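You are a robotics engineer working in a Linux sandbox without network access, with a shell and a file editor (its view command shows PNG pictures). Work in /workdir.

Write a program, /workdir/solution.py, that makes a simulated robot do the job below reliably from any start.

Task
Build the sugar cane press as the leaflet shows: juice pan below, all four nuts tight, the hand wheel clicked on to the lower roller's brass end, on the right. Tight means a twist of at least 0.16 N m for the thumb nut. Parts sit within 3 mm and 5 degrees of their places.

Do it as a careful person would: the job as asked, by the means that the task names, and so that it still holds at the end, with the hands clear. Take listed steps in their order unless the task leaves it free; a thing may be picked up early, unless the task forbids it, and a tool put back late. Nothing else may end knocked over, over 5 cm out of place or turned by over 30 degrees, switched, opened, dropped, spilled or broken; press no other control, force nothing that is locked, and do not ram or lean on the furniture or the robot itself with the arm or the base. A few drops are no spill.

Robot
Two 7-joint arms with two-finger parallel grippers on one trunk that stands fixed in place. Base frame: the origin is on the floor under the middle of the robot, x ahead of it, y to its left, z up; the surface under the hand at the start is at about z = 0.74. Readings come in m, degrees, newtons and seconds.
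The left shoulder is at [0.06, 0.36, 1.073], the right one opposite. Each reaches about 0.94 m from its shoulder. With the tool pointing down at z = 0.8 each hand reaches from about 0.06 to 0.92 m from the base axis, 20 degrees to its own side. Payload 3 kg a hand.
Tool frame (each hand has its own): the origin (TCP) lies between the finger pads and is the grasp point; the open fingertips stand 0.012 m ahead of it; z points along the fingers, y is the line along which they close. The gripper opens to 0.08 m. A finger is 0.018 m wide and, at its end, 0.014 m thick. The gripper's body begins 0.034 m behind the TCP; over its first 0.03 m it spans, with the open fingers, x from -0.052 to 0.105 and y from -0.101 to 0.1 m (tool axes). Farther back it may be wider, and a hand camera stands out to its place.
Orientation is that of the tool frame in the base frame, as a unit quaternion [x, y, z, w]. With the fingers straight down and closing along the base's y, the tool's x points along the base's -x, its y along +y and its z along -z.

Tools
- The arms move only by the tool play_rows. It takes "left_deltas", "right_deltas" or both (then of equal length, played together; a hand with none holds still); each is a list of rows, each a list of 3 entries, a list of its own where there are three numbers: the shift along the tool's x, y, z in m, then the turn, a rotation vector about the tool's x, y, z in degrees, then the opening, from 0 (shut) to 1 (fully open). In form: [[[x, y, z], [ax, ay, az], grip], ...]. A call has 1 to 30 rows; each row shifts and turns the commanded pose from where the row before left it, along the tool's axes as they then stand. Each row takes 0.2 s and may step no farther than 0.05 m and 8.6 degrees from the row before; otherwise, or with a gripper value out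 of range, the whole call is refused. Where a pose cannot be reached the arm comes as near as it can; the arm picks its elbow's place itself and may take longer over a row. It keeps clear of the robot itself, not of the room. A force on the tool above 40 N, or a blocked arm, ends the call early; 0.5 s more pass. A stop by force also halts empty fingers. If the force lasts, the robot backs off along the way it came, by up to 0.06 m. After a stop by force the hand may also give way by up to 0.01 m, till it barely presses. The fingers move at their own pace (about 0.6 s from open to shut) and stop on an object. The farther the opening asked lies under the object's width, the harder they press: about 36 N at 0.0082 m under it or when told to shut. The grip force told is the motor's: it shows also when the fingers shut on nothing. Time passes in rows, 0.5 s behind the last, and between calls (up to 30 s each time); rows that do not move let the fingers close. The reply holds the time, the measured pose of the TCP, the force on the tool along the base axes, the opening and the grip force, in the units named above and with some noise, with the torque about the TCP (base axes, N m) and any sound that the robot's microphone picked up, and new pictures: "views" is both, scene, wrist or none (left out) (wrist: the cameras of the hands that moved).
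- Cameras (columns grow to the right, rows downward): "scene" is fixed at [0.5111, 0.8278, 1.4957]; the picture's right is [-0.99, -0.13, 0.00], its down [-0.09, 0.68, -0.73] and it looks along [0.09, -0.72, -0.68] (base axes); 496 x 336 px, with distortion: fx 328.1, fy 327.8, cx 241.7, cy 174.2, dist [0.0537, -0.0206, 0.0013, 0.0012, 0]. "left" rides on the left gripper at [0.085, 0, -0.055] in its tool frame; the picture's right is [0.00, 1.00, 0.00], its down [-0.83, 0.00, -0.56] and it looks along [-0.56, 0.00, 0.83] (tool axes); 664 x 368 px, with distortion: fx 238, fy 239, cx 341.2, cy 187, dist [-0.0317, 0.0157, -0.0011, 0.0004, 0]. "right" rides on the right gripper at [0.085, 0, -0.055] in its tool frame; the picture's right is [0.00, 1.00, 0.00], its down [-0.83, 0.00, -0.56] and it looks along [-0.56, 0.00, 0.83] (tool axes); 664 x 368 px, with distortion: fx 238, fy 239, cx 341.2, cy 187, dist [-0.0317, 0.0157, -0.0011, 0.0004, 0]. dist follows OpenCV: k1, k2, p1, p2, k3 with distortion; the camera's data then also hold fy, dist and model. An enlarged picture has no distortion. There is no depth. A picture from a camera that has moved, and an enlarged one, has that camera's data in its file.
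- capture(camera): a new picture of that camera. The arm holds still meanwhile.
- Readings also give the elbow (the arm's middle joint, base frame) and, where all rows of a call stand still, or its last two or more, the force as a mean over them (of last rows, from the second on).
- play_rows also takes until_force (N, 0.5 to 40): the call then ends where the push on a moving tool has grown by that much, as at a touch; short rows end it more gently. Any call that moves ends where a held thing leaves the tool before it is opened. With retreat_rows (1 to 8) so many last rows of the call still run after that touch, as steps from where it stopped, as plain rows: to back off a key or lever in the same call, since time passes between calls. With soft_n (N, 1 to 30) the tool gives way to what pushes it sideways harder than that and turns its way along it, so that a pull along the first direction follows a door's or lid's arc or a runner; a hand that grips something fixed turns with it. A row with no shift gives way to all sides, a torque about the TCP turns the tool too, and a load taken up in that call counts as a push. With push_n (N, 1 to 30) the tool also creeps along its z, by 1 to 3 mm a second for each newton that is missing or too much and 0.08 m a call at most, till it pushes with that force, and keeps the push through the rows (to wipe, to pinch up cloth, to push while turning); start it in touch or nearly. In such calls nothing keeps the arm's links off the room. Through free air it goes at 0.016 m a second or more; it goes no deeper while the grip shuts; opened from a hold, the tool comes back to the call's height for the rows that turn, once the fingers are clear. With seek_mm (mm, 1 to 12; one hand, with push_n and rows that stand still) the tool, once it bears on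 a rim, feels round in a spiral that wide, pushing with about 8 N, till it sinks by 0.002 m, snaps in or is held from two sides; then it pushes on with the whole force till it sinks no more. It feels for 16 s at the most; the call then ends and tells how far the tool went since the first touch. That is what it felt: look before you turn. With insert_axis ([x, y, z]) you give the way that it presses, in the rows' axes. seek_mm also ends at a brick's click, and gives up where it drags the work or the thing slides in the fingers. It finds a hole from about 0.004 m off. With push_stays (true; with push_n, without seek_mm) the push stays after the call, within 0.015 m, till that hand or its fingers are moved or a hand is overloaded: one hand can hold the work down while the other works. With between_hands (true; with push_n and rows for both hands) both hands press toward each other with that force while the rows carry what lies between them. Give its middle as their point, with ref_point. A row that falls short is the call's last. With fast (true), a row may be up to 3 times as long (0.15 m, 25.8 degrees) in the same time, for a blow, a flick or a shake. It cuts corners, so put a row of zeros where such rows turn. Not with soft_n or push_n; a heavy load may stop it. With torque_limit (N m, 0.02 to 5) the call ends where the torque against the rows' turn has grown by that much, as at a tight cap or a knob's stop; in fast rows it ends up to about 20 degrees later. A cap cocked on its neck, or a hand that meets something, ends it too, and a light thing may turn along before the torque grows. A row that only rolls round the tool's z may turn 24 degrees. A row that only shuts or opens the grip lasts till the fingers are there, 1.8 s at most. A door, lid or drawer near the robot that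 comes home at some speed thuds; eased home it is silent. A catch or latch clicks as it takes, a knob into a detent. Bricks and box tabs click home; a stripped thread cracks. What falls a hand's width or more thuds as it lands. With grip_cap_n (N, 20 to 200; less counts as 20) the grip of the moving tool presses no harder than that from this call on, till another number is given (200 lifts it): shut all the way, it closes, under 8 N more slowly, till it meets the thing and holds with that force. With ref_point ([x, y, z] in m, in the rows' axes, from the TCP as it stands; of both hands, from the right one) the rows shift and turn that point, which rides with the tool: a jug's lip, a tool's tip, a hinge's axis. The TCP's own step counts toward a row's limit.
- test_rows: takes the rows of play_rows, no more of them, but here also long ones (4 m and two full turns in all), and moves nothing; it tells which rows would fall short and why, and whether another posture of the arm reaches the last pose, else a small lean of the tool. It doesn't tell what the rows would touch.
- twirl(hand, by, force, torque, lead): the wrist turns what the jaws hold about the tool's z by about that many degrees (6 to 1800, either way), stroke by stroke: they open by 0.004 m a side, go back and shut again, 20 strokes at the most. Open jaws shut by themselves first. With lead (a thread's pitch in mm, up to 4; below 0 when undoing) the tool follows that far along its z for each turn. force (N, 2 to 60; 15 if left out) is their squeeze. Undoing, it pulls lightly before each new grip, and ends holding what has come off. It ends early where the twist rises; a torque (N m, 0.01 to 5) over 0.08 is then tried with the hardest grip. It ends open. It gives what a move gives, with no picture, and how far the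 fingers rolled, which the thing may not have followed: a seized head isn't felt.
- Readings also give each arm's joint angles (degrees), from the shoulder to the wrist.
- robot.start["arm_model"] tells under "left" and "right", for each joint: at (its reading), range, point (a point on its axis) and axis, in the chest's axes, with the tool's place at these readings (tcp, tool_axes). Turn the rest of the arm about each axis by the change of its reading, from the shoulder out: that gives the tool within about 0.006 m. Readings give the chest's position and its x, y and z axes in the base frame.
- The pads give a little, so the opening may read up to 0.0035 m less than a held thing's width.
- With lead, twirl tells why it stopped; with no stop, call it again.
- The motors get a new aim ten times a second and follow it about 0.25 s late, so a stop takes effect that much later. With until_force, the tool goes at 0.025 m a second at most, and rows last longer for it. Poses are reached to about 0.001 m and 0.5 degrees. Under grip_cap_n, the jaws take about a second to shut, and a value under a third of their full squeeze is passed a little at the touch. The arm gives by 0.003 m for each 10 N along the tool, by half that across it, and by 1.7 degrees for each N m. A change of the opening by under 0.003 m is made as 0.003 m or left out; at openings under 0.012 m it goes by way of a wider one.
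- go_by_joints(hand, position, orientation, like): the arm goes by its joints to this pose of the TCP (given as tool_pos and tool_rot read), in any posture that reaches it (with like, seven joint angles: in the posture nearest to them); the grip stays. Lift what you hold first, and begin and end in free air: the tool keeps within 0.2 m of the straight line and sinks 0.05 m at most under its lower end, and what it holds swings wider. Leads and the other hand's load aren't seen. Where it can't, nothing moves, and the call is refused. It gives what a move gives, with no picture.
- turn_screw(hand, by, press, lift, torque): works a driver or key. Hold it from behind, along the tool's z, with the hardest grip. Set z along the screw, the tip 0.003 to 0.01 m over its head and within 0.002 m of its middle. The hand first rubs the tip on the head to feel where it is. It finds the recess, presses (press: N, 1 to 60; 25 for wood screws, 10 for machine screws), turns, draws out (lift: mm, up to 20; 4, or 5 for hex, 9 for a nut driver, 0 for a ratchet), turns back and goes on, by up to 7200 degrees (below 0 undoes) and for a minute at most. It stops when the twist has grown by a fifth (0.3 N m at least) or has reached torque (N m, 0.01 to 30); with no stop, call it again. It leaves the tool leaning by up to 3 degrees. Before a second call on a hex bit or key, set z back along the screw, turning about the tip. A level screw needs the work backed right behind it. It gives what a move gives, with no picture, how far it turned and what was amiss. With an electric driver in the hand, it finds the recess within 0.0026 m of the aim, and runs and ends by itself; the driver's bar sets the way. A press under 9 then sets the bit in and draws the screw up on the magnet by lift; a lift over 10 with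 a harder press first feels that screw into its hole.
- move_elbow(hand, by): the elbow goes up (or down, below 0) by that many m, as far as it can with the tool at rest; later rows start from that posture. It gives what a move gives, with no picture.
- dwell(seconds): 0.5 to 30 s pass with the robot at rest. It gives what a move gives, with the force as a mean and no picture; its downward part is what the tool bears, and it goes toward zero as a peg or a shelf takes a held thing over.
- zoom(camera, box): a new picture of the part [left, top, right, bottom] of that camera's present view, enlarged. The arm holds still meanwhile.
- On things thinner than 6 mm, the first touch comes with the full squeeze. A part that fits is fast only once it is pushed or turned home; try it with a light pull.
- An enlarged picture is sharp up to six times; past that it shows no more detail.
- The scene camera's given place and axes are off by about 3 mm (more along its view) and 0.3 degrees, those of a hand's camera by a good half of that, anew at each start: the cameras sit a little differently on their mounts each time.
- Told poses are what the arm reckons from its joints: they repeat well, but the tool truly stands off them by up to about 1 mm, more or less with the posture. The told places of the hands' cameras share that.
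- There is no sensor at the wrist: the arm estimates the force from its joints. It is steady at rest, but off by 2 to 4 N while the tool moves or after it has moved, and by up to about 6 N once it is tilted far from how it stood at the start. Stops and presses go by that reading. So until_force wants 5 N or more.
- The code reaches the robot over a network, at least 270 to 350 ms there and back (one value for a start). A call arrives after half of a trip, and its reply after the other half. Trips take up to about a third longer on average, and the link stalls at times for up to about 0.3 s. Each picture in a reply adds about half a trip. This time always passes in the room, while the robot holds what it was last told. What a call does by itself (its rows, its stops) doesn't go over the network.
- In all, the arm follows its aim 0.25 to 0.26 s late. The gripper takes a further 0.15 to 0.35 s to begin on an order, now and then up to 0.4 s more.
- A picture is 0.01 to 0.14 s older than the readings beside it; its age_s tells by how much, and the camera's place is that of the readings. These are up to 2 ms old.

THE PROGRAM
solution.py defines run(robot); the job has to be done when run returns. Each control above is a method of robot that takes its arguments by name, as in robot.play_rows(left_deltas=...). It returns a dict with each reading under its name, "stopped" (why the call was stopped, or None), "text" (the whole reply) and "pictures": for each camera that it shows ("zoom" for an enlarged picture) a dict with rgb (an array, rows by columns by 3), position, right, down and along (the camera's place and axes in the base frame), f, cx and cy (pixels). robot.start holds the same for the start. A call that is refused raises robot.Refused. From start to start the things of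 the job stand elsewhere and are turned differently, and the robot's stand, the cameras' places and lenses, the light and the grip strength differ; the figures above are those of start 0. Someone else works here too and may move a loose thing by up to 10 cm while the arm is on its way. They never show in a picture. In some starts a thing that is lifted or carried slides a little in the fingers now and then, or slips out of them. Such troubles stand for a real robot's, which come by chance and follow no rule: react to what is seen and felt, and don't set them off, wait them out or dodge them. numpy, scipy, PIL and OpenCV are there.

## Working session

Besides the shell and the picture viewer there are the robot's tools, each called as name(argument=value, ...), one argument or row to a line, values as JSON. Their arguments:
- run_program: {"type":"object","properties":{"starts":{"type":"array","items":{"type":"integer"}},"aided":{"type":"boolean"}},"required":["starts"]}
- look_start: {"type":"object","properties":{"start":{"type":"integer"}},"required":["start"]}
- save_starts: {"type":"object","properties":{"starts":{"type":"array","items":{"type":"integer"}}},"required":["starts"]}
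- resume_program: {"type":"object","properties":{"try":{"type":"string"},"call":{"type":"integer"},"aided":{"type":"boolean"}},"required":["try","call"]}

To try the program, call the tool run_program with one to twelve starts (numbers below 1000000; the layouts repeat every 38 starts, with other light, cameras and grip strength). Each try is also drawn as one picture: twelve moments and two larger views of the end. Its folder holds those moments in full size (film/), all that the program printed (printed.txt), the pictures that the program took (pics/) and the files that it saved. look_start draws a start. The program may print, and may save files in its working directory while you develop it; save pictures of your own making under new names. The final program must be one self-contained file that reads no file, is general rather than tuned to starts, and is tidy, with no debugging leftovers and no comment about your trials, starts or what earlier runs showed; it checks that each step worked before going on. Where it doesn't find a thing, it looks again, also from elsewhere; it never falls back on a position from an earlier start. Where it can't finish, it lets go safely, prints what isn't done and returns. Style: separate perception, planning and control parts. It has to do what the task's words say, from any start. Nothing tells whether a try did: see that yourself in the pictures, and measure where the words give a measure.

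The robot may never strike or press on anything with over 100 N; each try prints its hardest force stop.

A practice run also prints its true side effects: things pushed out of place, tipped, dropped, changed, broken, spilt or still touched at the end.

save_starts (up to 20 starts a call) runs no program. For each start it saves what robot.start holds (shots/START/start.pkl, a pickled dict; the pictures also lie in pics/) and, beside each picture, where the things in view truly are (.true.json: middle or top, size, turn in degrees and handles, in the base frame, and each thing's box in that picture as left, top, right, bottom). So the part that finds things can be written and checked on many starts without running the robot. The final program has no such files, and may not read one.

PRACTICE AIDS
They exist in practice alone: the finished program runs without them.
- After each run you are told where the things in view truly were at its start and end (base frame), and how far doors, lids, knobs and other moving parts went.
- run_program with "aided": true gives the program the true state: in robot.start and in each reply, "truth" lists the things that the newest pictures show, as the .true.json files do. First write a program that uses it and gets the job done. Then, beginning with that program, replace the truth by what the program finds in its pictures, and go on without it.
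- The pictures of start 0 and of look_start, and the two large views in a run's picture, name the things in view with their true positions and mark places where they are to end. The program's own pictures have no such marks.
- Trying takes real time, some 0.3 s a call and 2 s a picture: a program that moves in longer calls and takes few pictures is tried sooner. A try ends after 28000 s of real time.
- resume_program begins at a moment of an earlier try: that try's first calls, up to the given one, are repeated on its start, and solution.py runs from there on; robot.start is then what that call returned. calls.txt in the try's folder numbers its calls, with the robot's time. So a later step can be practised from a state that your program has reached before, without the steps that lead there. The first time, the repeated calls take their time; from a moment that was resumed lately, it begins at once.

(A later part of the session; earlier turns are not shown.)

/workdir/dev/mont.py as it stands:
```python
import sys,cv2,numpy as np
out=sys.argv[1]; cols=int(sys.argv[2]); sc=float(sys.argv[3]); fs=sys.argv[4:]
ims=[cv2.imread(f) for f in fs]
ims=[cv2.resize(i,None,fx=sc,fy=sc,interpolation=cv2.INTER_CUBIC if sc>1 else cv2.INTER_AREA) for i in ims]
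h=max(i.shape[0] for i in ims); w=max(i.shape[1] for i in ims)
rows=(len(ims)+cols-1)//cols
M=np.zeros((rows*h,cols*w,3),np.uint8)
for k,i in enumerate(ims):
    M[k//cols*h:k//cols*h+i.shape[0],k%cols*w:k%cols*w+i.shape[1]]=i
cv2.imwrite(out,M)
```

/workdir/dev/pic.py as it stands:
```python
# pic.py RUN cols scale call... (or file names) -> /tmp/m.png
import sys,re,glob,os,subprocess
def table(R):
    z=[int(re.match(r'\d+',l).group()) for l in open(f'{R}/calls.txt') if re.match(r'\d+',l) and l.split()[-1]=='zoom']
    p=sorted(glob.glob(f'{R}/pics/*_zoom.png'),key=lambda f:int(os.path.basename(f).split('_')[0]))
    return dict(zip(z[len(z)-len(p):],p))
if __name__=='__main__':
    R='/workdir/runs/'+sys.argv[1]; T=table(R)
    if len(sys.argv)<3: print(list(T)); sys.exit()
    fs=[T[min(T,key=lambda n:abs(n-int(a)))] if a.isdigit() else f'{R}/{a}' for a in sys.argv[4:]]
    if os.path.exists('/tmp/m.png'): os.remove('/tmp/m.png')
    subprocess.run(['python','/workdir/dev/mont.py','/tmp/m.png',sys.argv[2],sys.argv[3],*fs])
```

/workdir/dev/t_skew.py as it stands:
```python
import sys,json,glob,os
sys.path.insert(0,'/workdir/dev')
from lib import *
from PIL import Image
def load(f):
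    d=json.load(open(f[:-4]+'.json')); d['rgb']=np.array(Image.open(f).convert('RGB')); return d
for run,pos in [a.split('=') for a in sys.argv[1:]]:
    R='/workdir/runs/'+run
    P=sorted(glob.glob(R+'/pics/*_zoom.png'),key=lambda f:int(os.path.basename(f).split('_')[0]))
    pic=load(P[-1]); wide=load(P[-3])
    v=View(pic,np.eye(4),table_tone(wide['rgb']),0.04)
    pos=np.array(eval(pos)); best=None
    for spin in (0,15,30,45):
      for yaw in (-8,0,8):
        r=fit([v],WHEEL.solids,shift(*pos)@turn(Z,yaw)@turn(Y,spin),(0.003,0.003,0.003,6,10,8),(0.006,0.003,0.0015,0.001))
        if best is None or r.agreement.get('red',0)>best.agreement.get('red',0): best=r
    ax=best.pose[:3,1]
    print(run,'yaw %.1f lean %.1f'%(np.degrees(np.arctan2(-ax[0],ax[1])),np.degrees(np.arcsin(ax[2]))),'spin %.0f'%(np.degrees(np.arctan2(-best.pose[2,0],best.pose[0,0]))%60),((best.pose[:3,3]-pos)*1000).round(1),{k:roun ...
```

run_program(
  starts=[380,381,384,390,396,397,398,399,400,401,402,403],
)

```text
start 380: the program ran to its end; ended at 1287 s after 326 calls; force stops 0; side effects: none; picture: runs/046_start380/film.png
truly, at the start (base frame, m): juice pan middle [0.738, -0.286, 0.755], turned 87.0 degrees; bottom bearing middle [0.53, 0.339, 0.751], turned 8.0 degrees; bottom bearing middle [0.607, 0.463, 0.751], turned 43.0 degrees; spacer bearing middle [0.548, 0.247, 0.765], turned 96.0 degrees; spacer bearing middle [0.611, 0.352, 0.765], turned 100.0 degrees; clamp bearing middle [0.539, 0.15, 0.756], turned 153.0 degrees; clamp bearing middle [0.558, -0.095, 0.756], turned 110.0 degrees; drive roller middle [0.734, 0.241, 0.77], turned 157.0 degrees; plain roller middle [0.812, 0.221, 0.77], turned 157.0 degrees; thumb nut middle [0.514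, -0.03, 0.748], turned 162.0 degrees; thumb nut middle [0.663, -0.112, 0.748], turned -61.0 degrees; thumb nut middle [0.559, -0.201, 0.748], turned 154.0 degrees; thumb nut middle [0.664, -0.178, 0.748], turned -177.0 degrees; hand wheel middle [0.799, -0.146, 0.805], turned 105.0 degrees
truly, at the end (base frame, m): juice pan middle [0.707, 0.04, 0.767], turned 90.0 degrees; bottom bearing middle [0.708, -0.023, 0.821], turned 90.0 degrees; bottom bearing middle [0.706, 0.103, 0.821], turned -90.0 degrees; spacer bearing middle [0.708, -0.023, 0.857], turned 90.0 degrees; spacer bearing middle [0.707, 0.103, 0.857], turned 90.0 degrees; clamp bearing middle [0.707, 0.103, 0.898], turned 90.0 degrees; clamp bearing middle [0.707, -0.022, 0.898], turned 90.0 degrees; drive roller middle [0.707, 0.027, 0.832], turned -180.0 degrees; plain roller middle [0.708, 0.04, 0.882], turned -180.0 degrees; thumb nut middle [0.737, 0.102, 0.923], turned -178.0 degrees; thumb nut middle [0.677, 0.102, 0.923], turned -91.0 degrees; thumb nut middle [0.677, -0.022, 0.923], turned 156.0 degrees; thumb nut middle [0.737, -0.022, 0.923], turned -165.0 degrees; hand wheel middle [0.708, -0.057, 0.831], turned 1.0 degrees; clay lid middle [0.522, 0.76, 0.757], turned -90.0 degrees; clay lid middle [0.612, 0.69, 0.757], turned -90.0 degrees
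The press is built.

start 381: the program ran to its end; ended at 1687 s after 509 calls; force stops 0; side effects: none; picture: runs/046_start381/film.png
truly, at the start (base frame, m): juice pan middle [0.684, -0.167, 0.755], turned -106.0 degrees; bottom bearing middle [0.593, 0.495, 0.751], turned 146.0 degrees; bottom bearing middle [0.391, 0.187, 0.751], turned -44.0 degrees; spacer bearing middle [0.674, 0.232, 0.765], turned -85.0 degrees; spacer bearing middle [0.425, 0.404, 0.765], turned 172.0 degrees; clamp bearing middle [0.67, 0.018, 0.756], turned 148.0 degrees; clamp bearing middle [0.405, 0.096, 0.756], turned 69.0 degrees; drive roller middle [0.498, 0.274, 0.77], turned 172.0 degrees; plain roller middle [0.579, 0.275, 0.77], turned 172.0 degrees; thumb nut middle [0.347, -0.019, 0.748], turned 163.0 degrees; thumb nut middle [0.35, -0.133, 0.748], turned -132.0 degrees; thumb nut middle [0.548, -0.202, 0.748], turned -177.0 degrees; thumb nut middle [0.382, -0.273, 0.748], turned -62.0 degrees; hand wheel middle [0.487, -0.073, 0.805], turned 101.0 degrees; wheel holder middle [0.486, -0.069, 0.757], turned -79.0 degrees; roller rest middle [0.538, 0.282, 0.748], turned -98.0 degrees
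truly, at the end (base frame, m): juice pan middle [0.557, 0.089, 0.767], turned -90.0 degrees; bottom bearing middle [0.558, 0.027, 0.821], turned 90.0 degrees; bottom bearing middle [0.558, 0.153, 0.821], turned -90.0 degrees; spacer bearing middle [0.558, 0.029, 0.857], turned -90.0 degrees; spacer bearing middle [0.558, 0.153, 0.857], turned -90.0 degrees; clamp bearing middle [0.556, 0.151, 0.898], turned 90.0 degrees; clamp bearing middle [0.557, 0.029, 0.898], turned 90.0 degrees; drive roller middle [0.558, 0.077, 0.832], turned 180.0 degrees; plain roller middle [0.557, 0.09, 0.882], turned -180.0 degrees; thumb nut middle [0.587, 0.028, 0.923], turned -156.0 degrees; hand wheel middle [0.558, -0.007, 0.831], turned 178.0 degrees; clay lid middle [0.462, 0.74, 0.757], turned -90.0 degrees; clay lid middle [0.372, 0.81, 0.757], turned -90.0 degrees; clay mould middle [0.552, 0.72, 0.755], turned -90.0 degrees; clay lid middle [0.462, 0.83, 0.757], turned -90.0 degrees; clay lid middle [0.372, 0.9, 0.757], turned -90.0 degrees
Trouble: the juice pan slipped.
Trouble: the spacer bearing slipped.
Trouble: the spacer bearing does not go to its seat.
Trouble: the thumb nut slipped.
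The press is built.

start 384: the program ran to its end; ended at 1469 s after 407 calls; force stops 0; side effects: none; picture: runs/046_start384/film.png
truly, at the start (base frame, m): juice pan middle [0.731, -0.249, 0.755], turned -94.0 degrees; bottom bearing middle [0.438, 0.298, 0.751], turned 27.0 degrees; bottom bearing middle [0.618, 0.59, 0.751], turned -82.0 degrees; spacer bearing middle [0.542, 0.35, 0.765], turned -52.0 degrees; spacer bearing middle [0.68, 0.482, 0.765], turned 91.0 degrees; clamp bearing middle [0.5, 0.16, 0.756], turned 35.0 degrees; clamp bearing middle [0.626, 0.206, 0.756], turned -64.0 degrees; drive roller middle [0.629, 0.337, 0.77], turned 180.0 degrees; plain roller middle [0.709, 0.35, 0.77], turned 180.0 degrees; thumb nut middle [0.52, 0.016, 0.748], turned 119.0 degrees; thumb nut middle [0.556, -0.194, 0.748], turned 75.0 degrees; thumb nut middle [0.478, -0.133, 0.748], turned -38.0 degrees; thumb nut middle [0.593, -0.25, 0.748], turned -31.0 degrees; hand wheel middle [0.667, -0.121, 0.805], turned 117.0 degrees; wheel holder middle [0.665, -0.117, 0.757], turned -63.0 degrees; roller rest middle [0.667, 0.35, 0.748], turned -90.0 degrees
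truly, at the end (base frame, m): juice pan middle [0.657, 0.09, 0.767], turned -90.0 degrees; bottom bearing middle [0.658, 0.153, 0.821], turned 90.0 degrees; bottom bearing middle [0.657, 0.027, 0.821], turned 90.0 degrees; spacer bearing middle [0.657, 0.027, 0.857], turned -90.0 degrees; spacer bearing middle [0.657, 0.153, 0.857], turned 90.0 degrees; clamp bearing middle [0.657, 0.027, 0.898], turned 90.0 degrees; clamp bearing middle [0.657, 0.152, 0.898], turned 90.0 degrees; drive roller middle [0.657, 0.077, 0.832], turned 0.0 degrees; plain roller middle [0.658, 0.09, 0.882], turned 180.0 degrees; thumb nut middle [0.627, 0.028, 0.923], turned 127.0 degrees; thumb nut middle [0.687, 0.028, 0.923], turned 96.0 degrees; thumb nut middle [0.687, 0.152, 0.923], turned -3.0 degrees; thumb nut middle [0.627, 0.152, 0.923], turned 1.0 degrees; hand wheel middle [0.657, -0.008, 0.831], turned 1.0 degrees; clay lid middle [0.472, 0.81, 0.757], turned -90.0 degrees; clay lid middle [0.562, 0.74, 0.757], turned -90.0 degrees
Trouble: the spacer bearing slipped.
Trouble: the fingers missed the thumb nut.
The press is built.

start 390: the program ran to its end; ended at 1398 s after 365 calls; force stops 0; side effects: none; picture: runs/046_start390/film.png
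truly, at the start (base frame, m): juice pan middle [0.788, -0.218, 0.755], turned -63.0 degrees; bottom bearing middle [0.56, 0.194, 0.751], turned 2.0 degrees; bottom bearing middle [0.718, 0.471, 0.751], turned -173.0 degrees; spacer bearing middle [0.624, 0.419, 0.765], turned 66.0 degrees; spacer bearing middle [0.642, 0.148, 0.765], turned 56.0 degrees; clamp bearing middle [0.633, 0.499, 0.756], turned -82.0 degrees; clamp bearing middle [0.639, 0.267, 0.756], turned -122.0 degrees; drive roller middle [0.83, 0.373, 0.77], turned -179.0 degrees; plain roller middle [0.91, 0.387, 0.77], turned -179.0 degrees; thumb nut middle [0.613, 0.074, 0.748], turned 179.0 degrees; thumb nut middle [0.663, 0.05, 0.748], turned 27.0 degrees; thumb nut middle [0.636, -0.029, 0.748], turned -4.0 degrees; thumb nut middle [0.626, -0.187, 0.748], turned -83.0 degrees; hand wheel middle [0.796, -0.068, 0.805], turned 123.0 degrees; wheel holder middle [0.794, -0.065, 0.757], turned -57.0 degrees
truly, at the end (base frame, m): juice pan middle [0.806, 0.139, 0.767], turned -91.0 degrees; bottom bearing middle [0.807, 0.203, 0.821], turned 90.0 degrees; bottom bearing middle [0.808, 0.077, 0.821], turned -90.0 degrees; spacer bearing middle [0.808, 0.077, 0.857], turned -90.0 degrees; spacer bearing middle [0.807, 0.203, 0.857], turned -90.0 degrees; clamp bearing middle [0.807, 0.202, 0.898], turned -90.0 degrees; clamp bearing middle [0.807, 0.078, 0.898], turned 90.0 degrees; drive roller middle [0.808, 0.127, 0.832], turned 0.0 degrees; plain roller middle [0.807, 0.14, 0.882], turned -180.0 degrees; thumb nut middle [0.777, 0.202, 0.923], turned -169.0 degrees; thumb nut middle [0.837, 0.202, 0.923], turned 47.0 degrees; thumb nut middle [0.777, 0.078, 0.923], turned 11.0 degrees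; thumb nut middle [0.837, 0.078, 0.923], turned -68.0 degrees; hand wheel middle [0.809, 0.043, 0.831], turned 26.0 degrees
The press is built.

start 396: the program ran to its end; ended at 1385 s after 365 calls; force stops 0; side effects: none; picture: runs/046_start396/film.png
truly, at the start (base frame, m): juice pan middle [0.821, -0.096, 0.755], turned 160.0 degrees; bottom bearing middle [0.548, 0.267, 0.751], turned -125.0 degrees; bottom bearing middle [0.49, 0.432, 0.751], turned -80.0 degrees; spacer bearing middle [0.503, 0.358, 0.765], turned 79.0 degrees; spacer bearing middle [0.573, 0.501, 0.765], turned -94.0 degrees; clamp bearing middle [0.461, 0.15, 0.756], turned -97.0 degrees; clamp bearing middle [0.471, 0.088, 0.756], turned 95.0 degrees; drive roller middle [0.639, 0.363, 0.77], turned -176.0 degrees; plain roller middle [0.718, 0.382, 0.77], turned -176.0 degrees; thumb nut middle [0.554, 0.002, 0.748], turned -26.0 degrees; thumb nut middle [0.468, -0.038, 0.748], turned 165.0 degrees; thumb nut middle [0.588, -0.139, 0.748], turned -89.0 degrees; thumb nut middle [0.61, -0.203, 0.748], turned -31.0 degrees; hand wheel middle [0.671, -0.069, 0.805], turned 93.0 degrees; wheel holder middle [0.671, -0.066, 0.757], turned -87.0 degrees; roller rest middle [0.676, 0.379, 0.748], turned -86.0 degrees
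truly, at the end (base frame, m): juice pan middle [0.656, 0.141, 0.767], turned 90.0 degrees; bottom bearing middle [0.657, 0.077, 0.821], turned -90.0 degrees; bottom bearing middle [0.657, 0.203, 0.821], turned -90.0 degrees; spacer bearing middle [0.657, 0.077, 0.857], turned 90.0 degrees; spacer bearing middle [0.657, 0.203, 0.857], turned -90.0 degrees; clamp bearing middle [0.657, 0.079, 0.898], turned -90.0 degrees; clamp bearing middle [0.657, 0.202, 0.898], turned 90.0 degrees; drive roller middle [0.657, 0.128, 0.832], turned -180.0 degrees; plain roller middle [0.658, 0.14, 0.882], turned 180.0 degrees; thumb nut middle [0.687, 0.078, 0.923], turned -24.0 degrees; thumb nut middle [0.687, 0.202, 0.923], turned -157.0 degrees; thumb nut middle [0.627, 0.078, 0.923], turned -112.0 degrees; thumb nut middle [0.627, 0.202, 0.923], turned -6.0 degrees; hand wheel middle [0.657, 0.044, 0.831], turned 173.0 degrees; clay lid middle [0.472, 0.86, 0.757], turned -90.0 degrees; clay lid middle [0.562, 0.79, 0.757], turned -90.0 degrees
The press is built.

start 397: the program ran to its end; ended at 1375 s after 375 calls; force stops 0; side effects: none; picture: runs/046_start397/film.png
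truly, at the start (base frame, m): juice pan middle [0.673, -0.373, 0.755], turned 177.0 degrees; bottom bearing middle [0.701, 0.321, 0.751], turned 92.0 degrees; bottom bearing middle [0.455, 0.248, 0.751], turned -65.0 degrees; spacer bearing middle [0.649, 0.415, 0.765], turned -55.0 degrees; spacer bearing middle [0.785, 0.092, 0.765], turned 136.0 degrees; clamp bearing middle [0.717, -0.142, 0.756], turned -43.0 degrees; clamp bearing middle [0.524, -0.06, 0.756], turned 117.0 degrees; drive roller middle [0.574, 0.185, 0.77], turned 170.0 degrees; plain roller middle [0.655, 0.185, 0.77], turned 170.0 degrees; thumb nut middle [0.4, -0.173, 0.748], turned -93.0 degrees; thumb nut middle [0.528, -0.133, 0.748], turned 160.0 degrees; thumb nut middle [0.48, -0.254, 0.748], turned -71.0 degrees; thumb nut middle [0.571, -0.377, 0.748], turned 24.0 degrees; hand wheel middle [0.599, -0.225, 0.805], turned 108.0 degrees; roller rest middle [0.613, 0.192, 0.748], turned -100.0 degrees; wheel holder middle [0.598, -0.221, 0.757], turned -72.0 degrees
truly, at the end (base frame, m): juice pan middle [0.658, -0.009, 0.767], turned 90.0 degrees; bottom bearing middle [0.658, 0.053, 0.821], turned 90.0 degrees; bottom bearing middle [0.657, -0.073, 0.821], turned -90.0 degrees; spacer bearing middle [0.657, -0.073, 0.857], turned -90.0 degrees; spacer bearing middle [0.657, 0.053, 0.857], turned 90.0 degrees; clamp bearing middle [0.658, 0.052, 0.898], turned -91.0 degrees; clamp bearing middle [0.657, -0.073, 0.898], turned 90.0 degrees; drive roller middle [0.658, -0.023, 0.832], turned -180.0 degrees; plain roller middle [0.658, -0.01, 0.882], turned 180.0 degrees; thumb nut middle [0.627, -0.072, 0.923], turned -68.0 degrees; thumb nut middle [0.687, 0.052, 0.923],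 turned -180.0 degrees; thumb nut middle [0.627, 0.052, 0.923], turned -67.0 degrees; thumb nut middle [0.687, -0.072, 0.923], turned 50.0 degrees; hand wheel middle [0.658, -0.107, 0.831], turned 5.0 degrees; clay lid middle [0.472, 0.71, 0.757], turned -90.0 degrees; clay lid middle [0.472, 0.8, 0.757], turned -90.0 degrees
Trouble: the bottom bearing slipped.
The press is built.

start 398: the program ran to its end; ended at 1355 s after 357 calls; force stops 0; side effects: none; picture: runs/046_start398/film.png
truly, at the start (base frame, m): juice pan middle [0.749, -0.406, 0.755], turned -3.0 degrees; bottom bearing middle [0.661, 0.205, 0.751], turned 89.0 degrees; bottom bearing middle [0.747, 0.377, 0.751], turned 47.0 degrees; spacer bearing middle [0.578, 0.274, 0.765], turned -105.0 degrees; spacer bearing middle [0.587, 0.122, 0.765], turned -91.0 degrees; clamp bearing middle [0.601, -0.107, 0.756], turned 111.0 degrees; clamp bearing middle [0.574, -0.014, 0.756], turned -74.0 degrees; drive roller middle [0.791, 0.205, 0.77], turned -162.0 degrees; plain roller middle [0.863, 0.243, 0.77], turned -162.0 degrees; thumb nut middle [0.623, -0.185, 0.748], turned -129.0 degrees; thumb nut middle [0.551, -0.194, 0.748], turned 118.0 degrees; thumb nut middle [0.645, -0.245, 0.748], turned 159.0 degrees; thumb nut middle [0.566, -0.268, 0.748], turned -116.0 degrees; hand wheel middle [0.767, -0.269, 0.805], turned 90.0 degrees; wheel holder middle [0.767, -0.265, 0.757], turned -90.0 degrees
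truly, at the end (base frame, m): juice pan middle [0.757, -0.06, 0.767], turned -90.0 degrees; bottom bearing middle [0.758, -0.123, 0.821], turned -90.0 degrees; bottom bearing middle [0.758, 0.003, 0.821], turned 90.0 degrees; spacer bearing middle [0.758, 0.003, 0.857], turned 90.0 degrees; spacer bearing middle [0.758, -0.123, 0.857], turned -90.0 degrees; clamp bearing middle [0.758, -0.122, 0.898], turned 90.0 degrees; clamp bearing middle [0.758, 0.002, 0.898], turned -90.0 degrees; drive roller middle [0.758, -0.072, 0.832], turned 0.0 degrees; plain roller middle [0.758, -0.06, 0.882], turned -180.0 degrees; thumb nut middle [0.787, -0.122, 0.923], turned -123.0 degrees; thumb nut middle [0.787, 0.002, 0.923], turned 125.0 degrees; thumb nut middle [0.727, -0.122, 0.923], turned 174.0 degrees; thumb nut middle [0.727, 0.002, 0.923], turned -96.0 degrees; hand wheel middle [0.758, -0.157, 0.831], turned 178.0 degrees; clay lid middle [0.572, 0.66, 0.757], turned -90.0 degrees; clay lid middle [0.572, 0.75, 0.757], turned -90.0 degrees
The press is built.

start 399: the program ran to its end; ended at 1296 s after 357 calls; force stops 0; side effects: none; picture: runs/046_start399/film.png
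truly, at the start (base frame, m): juice pan middle [0.642, -0.374, 0.755], turned -115.0 degrees; bottom bearing middle [0.383, 0.349, 0.751], turned -2.0 degrees; bottom bearing middle [0.369, 0.237, 0.751], turned -24.0 degrees; spacer bearing middle [0.604, 0.147, 0.765], turned 81.0 degrees; spacer bearing middle [0.444, 0.331, 0.765], turned 27.0 degrees; clamp bearing middle [0.437, 0.13, 0.756], turned -178.0 degrees; clamp bearing middle [0.632, -0.16, 0.756], turned 5.0 degrees; drive roller middle [0.569, 0.269, 0.77], turned 179.0 degrees; plain roller middle [0.649, 0.281, 0.77], turned 179.0 degrees; thumb nut middle [0.36, 0.048, 0.748], turned 26.0 degrees; thumb nut middle [0.338, -0.08, 0.748], turned -143.0 degrees; thumb nut middle [0.485, -0.241, 0.748], turned -57.0 degrees; thumb nut middle [0.419, -0.368, 0.748], turned 70.0 degrees; hand wheel middle [0.456, -0.163, 0.805], turned 81.0 degrees; roller rest middle [0.607, 0.282, 0.748], turned -91.0 degrees; wheel holder middle [0.457, -0.159, 0.757], turned -99.0 degrees
truly, at the end (base frame, m): juice pan middle [0.557, -0.01, 0.767], turned -90.0 degrees; bottom bearing middle [0.558, 0.053, 0.821], turned -90.0 degrees; bottom bearing middle [0.557, -0.073, 0.821], turned -90.0 degrees; spacer bearing middle [0.557, 0.053, 0.857], turned 90.0 degrees; spacer bearing middle [0.557, -0.073, 0.857], turned 90.0 degrees; clamp bearing middle [0.557, -0.072, 0.898], turned 90.0 degrees; clamp bearing middle [0.557, 0.053, 0.898], turned 90.0 degrees; drive roller middle [0.557, -0.023, 0.832], turned 180.0 degrees; plain roller middle [0.558, -0.01, 0.882], turned 180.0 degrees; thumb nut middle [0.587, -0.072, 0.923], turned -5.0 degrees; thumb nut middle [0.587, 0.052, 0.923], turned -112.0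 degrees; thumb nut middle [0.527, -0.072, 0.923], turned 23.0 degrees; thumb nut middle [0.527, 0.052, 0.923], turned 111.0 degrees; hand wheel middle [0.557, -0.107, 0.831], turned 1.0 degrees; clay lid middle [0.372, 0.71, 0.757], turned -90.0 degrees; clay lid middle [0.462, 0.64, 0.757], turned -90.0 degrees
Trouble: the bottom bearing is not where it was.
The press is built.

start 400: the program ran to its end; ended at 1553 s after 438 calls; force stops 0; side effects: none; picture: runs/046_start400/film.png
truly, at the start (base frame, m): juice pan middle [0.814, -0.41, 0.755], turned -84.0 degrees; bottom bearing middle [0.606, 0.176, 0.751], turned 179.0 degrees; bottom bearing middle [0.82, 0.078, 0.751], turned 108.0 degrees; spacer bearing middle [0.488, 0.212, 0.765], turned -175.0 degrees; spacer bearing middle [0.585, 0.099, 0.765], turned -82.0 degrees; clamp bearing middle [0.552, 0.308, 0.756], turned -131.0 degrees; clamp bearing middle [0.524, -0.031, 0.756], turned 22.0 degrees; drive roller middle [0.715, 0.203, 0.77], turned -180.0 degrees; plain roller middle [0.795, 0.216, 0.77], turned -180.0 degrees; thumb nut middle [0.587, -0.207, 0.748], turned -128.0 degrees; thumb nut middle [0.723, -0.199, 0.748], turned 141.0 degrees; thumb nut middle [0.602, -0.341, 0.748], turned 154.0 degrees; thumb nut middle [0.54, -0.283, 0.748], turned 63.0 degrees; hand wheel middle [0.707, -0.29, 0.805], turned 112.0 degrees; wheel holder middle [0.706, -0.286, 0.757], turned -68.0 degrees; roller rest middle [0.753, 0.216, 0.748], turned -90.0 degrees
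truly, at the end (base frame, m): juice pan middle [0.707, -0.06, 0.767], turned -90.0 degrees; bottom bearing middle [0.707, -0.123, 0.821], turned -90.0 degrees; bottom bearing middle [0.708, 0.003, 0.821], turned 90.0 degrees; spacer bearing middle [0.708, 0.003, 0.857], turned -90.0 degrees; spacer bearing middle [0.707, -0.123, 0.857], turned -90.0 degrees; clamp bearing middle [0.708, 0.003, 0.898], turned -90.0 degrees; clamp bearing middle [0.707, -0.122, 0.898], turned 90.0 degrees; drive roller middle [0.707, -0.073, 0.832], turned 180.0 degrees; plain roller middle [0.708, -0.06, 0.882], turned 180.0 degrees; thumb nut middle [0.737, -0.122, 0.923], turned -111.0 degrees; thumb nut middle [0.677, 0.002, 0.923], turned 158.0 degrees; thumb nut middle [0.737, 0.002, 0.923], turned 158.0 degrees; thumb nut middle [0.677, -0.122, 0.923], turned 66.0 degrees; hand wheel middle [0.707, -0.158, 0.831], turned 3.0 degrees; clay lid middle [0.522, 0.66, 0.757], turned -90.0 degrees; clay lid middle [0.522, 0.75, 0.757], turned -90.0 degrees
Trouble: the thumb nut slipped.
The press is built.

start 401: the program ran to its end; ended at 1536 s after 471 calls; force stops 0; side effects: none; picture: runs/046_start401/film.png
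truly, at the start (base frame, m): juice pan middle [0.625, -0.252, 0.755], turned 60.0 degrees; bottom bearing middle [0.554, 0.533, 0.751], turned -132.0 degrees; bottom bearing middle [0.486, 0.375, 0.751], turned 132.0 degrees; spacer bearing middle [0.495, 0.272, 0.765], turned 14.0 degrees; spacer bearing middle [0.438, 0.098, 0.765], turned -175.0 degrees; clamp bearing middle [0.499, -0.031, 0.756], turned 82.0 degrees; clamp bearing middle [0.769, 0.235, 0.756], turned 22.0 degrees; drive roller middle [0.632, 0.364, 0.77], turned -176.0 degrees; plain roller middle [0.711, 0.384, 0.77], turned -176.0 degrees; thumb nut middle [0.705, -0.01, 0.748], turned -167.0 degrees; thumb nut middle [0.59, -0.063, 0.748], turned 71.0 degrees; thumb nut middle [0.566, -0.131, 0.748], turned 98.0 degrees; thumb nut middle [0.474, -0.199, 0.748], turned 102.0 degrees; hand wheel middle [0.696, -0.104, 0.805], turned 107.0 degrees; wheel holder middle [0.695, -0.1, 0.757], turned -73.0 degrees; roller rest middle [0.669, 0.38, 0.748], turned -85.0 degrees
truly, at the end (base frame, m): juice pan middle [0.656, 0.141, 0.767], turned 90.0 degrees; bottom bearing middle [0.657, 0.203, 0.821], turned 90.0 degrees; bottom bearing middle [0.657, 0.077, 0.821], turned 90.0 degrees; spacer bearing middle [0.657, 0.203, 0.857], turned 90.0 degrees; spacer bearing middle [0.657, 0.077, 0.857], turned -90.0 degrees; clamp bearing middle [0.657, 0.078, 0.898], turned 90.0 degrees; clamp bearing middle [0.658, 0.203, 0.898], turned -90.0 degrees; drive roller middle [0.657, 0.127, 0.832], turned 180.0 degrees; plain roller middle [0.658, 0.14, 0.882], turned 180.0 degrees; thumb nut middle [0.627, 0.202, 0.923], turned -158.0 degrees; thumb nut middle [0.687, 0.078, 0.923], turned 85.0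 degrees; thumb nut middle [0.627, 0.078, 0.923], turned 112.0 degrees; thumb nut middle [0.687, 0.202, 0.923], turned 137.0 degrees; hand wheel middle [0.656, 0.043, 0.831], turned 2.0 degrees; clay lid middle [0.472, 0.86, 0.757], turned -90.0 degrees; clay lid middle [0.562, 0.79, 0.757], turned -90.0 degrees
Trouble: the hand touched something on its way to the thumb nut.
Trouble: the hand touched something on its way to the thumb nut.
Trouble: the hand touched something on its way to the thumb nut.
Trouble: the hand touched something on its way to the thumb nut.
Trouble: the thumb nut slipped.
Trouble: the thumb nut slipped.
The press is built.

start 402: the program ran to its end; ended at 1486 s after 413 calls; force stops 0; side effects: none; picture: runs/046_start402/film.png
truly, at the start (base frame, m): juice pan middle [0.813, -0.256, 0.755], turned 106.0 degrees; bottom bearing middle [0.746, 0.212, 0.751], turned 91.0 degrees; bottom bearing middle [0.523, 0.275, 0.751], turned 108.0 degrees; spacer bearing middle [0.536, 0.383, 0.765], turned 0.0 degrees; spacer bearing middle [0.464, 0.114, 0.765], turned -100.0 degrees; clamp bearing middle [0.466, 0.047, 0.756], turned 96.0 degrees; clamp bearing middle [0.666, -0.048, 0.756], turned 92.0 degrees; drive roller middle [0.635, 0.292, 0.77], turned -163.0 degrees; plain roller middle [0.708, 0.327, 0.77], turned -163.0 degrees; thumb nut middle [0.538, -0.039, 0.748], turned -55.0 degrees; thumb nut middle [0.424, -0.015, 0.748], turned 23.0 degrees; thumb nut middle [0.496, -0.15, 0.748], turned 102.0 degrees; thumb nut middle [0.516, -0.223, 0.748], turned -153.0 degrees; hand wheel middle [0.644, -0.125, 0.805], turned 77.0 degrees; roller rest middle [0.668, 0.315, 0.748], turned -73.0 degrees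; wheel holder middle [0.645, -0.121, 0.757], turned -103.0 degrees
truly, at the end (base frame, m): juice pan middle [0.658, 0.09, 0.767], turned 90.0 degrees; bottom bearing middle [0.658, 0.153, 0.821], turned 90.0 degrees; bottom bearing middle [0.658, 0.027, 0.821], turned 90.0 degrees; spacer bearing middle [0.658, 0.153, 0.857], turned -90.0 degrees; spacer bearing middle [0.658, 0.027, 0.857], turned -90.0 degrees; clamp bearing middle [0.657, 0.028, 0.898], turned 90.0 degrees; clamp bearing middle [0.657, 0.153, 0.898], turned 90.0 degrees; drive roller middle [0.658, 0.078, 0.832], turned -180.0 degrees; plain roller middle [0.658, 0.091, 0.882], turned 180.0 degrees; thumb nut middle [0.687, 0.028, 0.923], turned -67.0 degrees; thumb nut middle [0.627, 0.152, 0.923], turned 48.0 degrees; thumb nut middle [0.687, 0.152, 0.923], turned 137.0 degrees; thumb nut middle [0.627, 0.028, 0.923], turned 4.0 degrees; hand wheel middle [0.658, -0.006, 0.831], turned 1.0 degrees; clay lid middle [0.472, 0.81, 0.757], turned -90.0 degrees; clay lid middle [0.562, 0.74, 0.757], turned -90.0 degrees
Trouble: the juice pan is not where it was.
Trouble: the thumb nut slipped.
The press is built.

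start 403: the program ran to its end; ended at 1352 s after 377 calls; force stops 0; side effects: none; picture: runs/046_start403/film.png
truly, at the start (base frame, m): juice pan middle [0.576, -0.236, 0.755], turned -15.0 degrees; bottom bearing middle [0.71, 0.433, 0.751], turned -125.0 degrees; bottom bearing middle [0.445, 0.341, 0.751], turned -96.0 degrees; spacer bearing middle [0.422, 0.41, 0.765], turned 106.0 degrees; spacer bearing middle [0.671, 0.268, 0.765], turned 179.0 degrees; clamp bearing middle [0.412, 0.151, 0.756], turned -118.0 degrees; clamp bearing middle [0.526, -0.014, 0.756], turned -118.0 degrees; drive roller middle [0.541, 0.388, 0.77], turned -176.0 degrees; plain roller middle [0.62, 0.406, 0.77], turned -176.0 degrees; thumb nut middle [0.427, 0.074, 0.748], turned 42.0 degrees; thumb nut middle [0.456, -0.132, 0.748], turned 99.0 degrees; thumb nut middle [0.511, -0.092, 0.748], turned -3.0 degrees; thumb nut middle [0.461, -0.25, 0.748], turned 86.0 degrees; hand wheel middle [0.699, -0.058, 0.805], turned 112.0 degrees; roller rest middle [0.578, 0.403, 0.748], turned -86.0 degrees
truly, at the end (base frame, m): juice pan middle [0.607, 0.14, 0.767], turned -91.0 degrees; bottom bearing middle [0.607, 0.077, 0.821], turned -90.0 degrees; bottom bearing middle [0.607, 0.203, 0.821], turned -90.0 degrees; spacer bearing middle [0.607, 0.077, 0.857], turned 90.0 degrees; spacer bearing middle [0.607, 0.203, 0.857], turned 90.0 degrees; clamp bearing middle [0.607, 0.078, 0.898], turned -90.0 degrees; clamp bearing middle [0.607, 0.203, 0.898], turned -90.0 degrees; drive roller middle [0.607, 0.127, 0.832], turned 180.0 degrees; plain roller middle [0.608, 0.14, 0.882], turned 180.0 degrees; thumb nut middle [0.637, 0.078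, 0.923], turned 23.0 degrees; thumb nut middle [0.637, 0.202, 0.923], turned 133.0 degrees; thumb nut middle [0.577, 0.202, 0.923], turned 22.0 degrees; thumb nut middle [0.577, 0.078, 0.923], turned 112.0 degrees; hand wheel middle [0.607, 0.042, 0.831], turned 179.0 degrees; clay lid middle [0.512, 0.79, 0.757], turned -90.0 degrees; clay lid middle [0.422, 0.86, 0.757], turned -90.0 degrees
The press is built.
```

```bash
cd /workdir; export OMP_NUM_THREADS=1; python dev/t_skew.py 046_start390=0.809,0.043,0.831 046_start396=0.657,0.044,0.831 046_start397=0.658,-0.107,0.831; for s in 381 401; do grep "twirl" runs/046_start$s/calls.txt | awk '{printf "%s ", $1}'; echo; done; python dev/pic.py 046_start401; awk '$1>225 && $1<420 {printf "%s%s ", $1, substr($4,1,1)}' runs/046_start401/calls.txt
```

```text
046_start390 yaw 0.3 lean -0.8 spin 30 [-2.4  3.   4.8] {'brass': 0.8, 'red': 0.64}
046_start396 yaw 0.0 lean -0.5 spin 30 [-2.3  0.1 -1.8] {'brass': 0.8, 'red': 0.69}
046_start397 yaw -0.2 lean -0.5 spin 1 [1.4 0.2 2.8] {'brass': 0.83, 'red': 0.68}
388 389 390 391 392 411 414 417 420 423 424 440 441 442 443 444 460 461 464 465 466 467 
206 209 210 213 216 217 234 235 238 239 240 241 257 260 261 262 263 419 420 421 424 425 
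[5, 9, 13, 17, 20, 23, 29, 33, 37, 40, 43, 46, 58, 63, 70, 76, 79, 86, 92, 95, 107, 110, 117, 123, 126, 133, 139, 142, 157, 160, 167, 173, 176, 183, 189, 192, 199, 219, 222, 229, 243, 246, 253, 265, 270, 277, 284, 287, 290, 296, 299, 302, 305, 311, 314, 317, 320, 326, 329, 332, 335, 341, 344, 347, 352, 359, 366, 369, 372, 382, 385, 388, 391, 399, 402, 405, 408, 415, 427, 432, 439, 469]
226p 227t 228p 229z 230p 231p 232p 233p 234t 235t 236p 237p 238t 239t 240t 241t 242p 243z 244t 245p 246z 247p 248p 249p 250p 251t 252p 253z 254p 255p 256p 257t 258p 259p 260t 261t 262t 263t 264p 265z 266t 267p 268t 269p 270z 271p 272p 273p 274p 275t 276p 277z 278p 279p 280p 281p 282t 283p 284z 285t 286p 287z 288t 289p 290z 291p 292p 293p 294t 295p 296z 297t 298p 299z 300t 301p 302z 303t 304p 305z 306p 307p 308p 309t 310p 311z 312t 313p 314z 315t 316p 317z 318t 319p 320z 321p 322p 323p 324t 325p 326z 327t 328p 329z 330t 331p 332z 333t 334p 335z 336p 337p 338p 339t 340p 341z 342t 343p 344z 345t 346p 347z 348t 349p 350t 351p 352z 353p 354p 355p 356p 357t 358p 359z 360p 361p 362p 363p 364t 365p 366z 367t 368p 369z 370t 371p 372z 373p 374p 375p 376p 377t 378p 379p 380t 381p 382z 383t 384p 385z 386t 387p 388z 389t 390p 391z 392p 393p 394p 395p 396p 397t 398p 399z 400t 401p 402z 403t 404p 405z 406t 407p 408z 409p 410p 411p 412p 413t 414p 415z 416p 417p 418p 419t 
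```

```bash
cd /workdir; python dev/pic.py 046_start381 3 0.6 394 426 446 469 473 507; cp /tmp/m.png /tmp/m381.png; python dev/pic.py 046_start401 4 0.52 265 270 284 287 290 299 305 320 335 352 369 372 388 391 405 408; cp /tmp/m.png /tmp/m401.png; python dev/pic.py 046_start390 2 0.7 340 363; cp /tmp/m.png /tmp/m390.png
```

```text
(no output)
```

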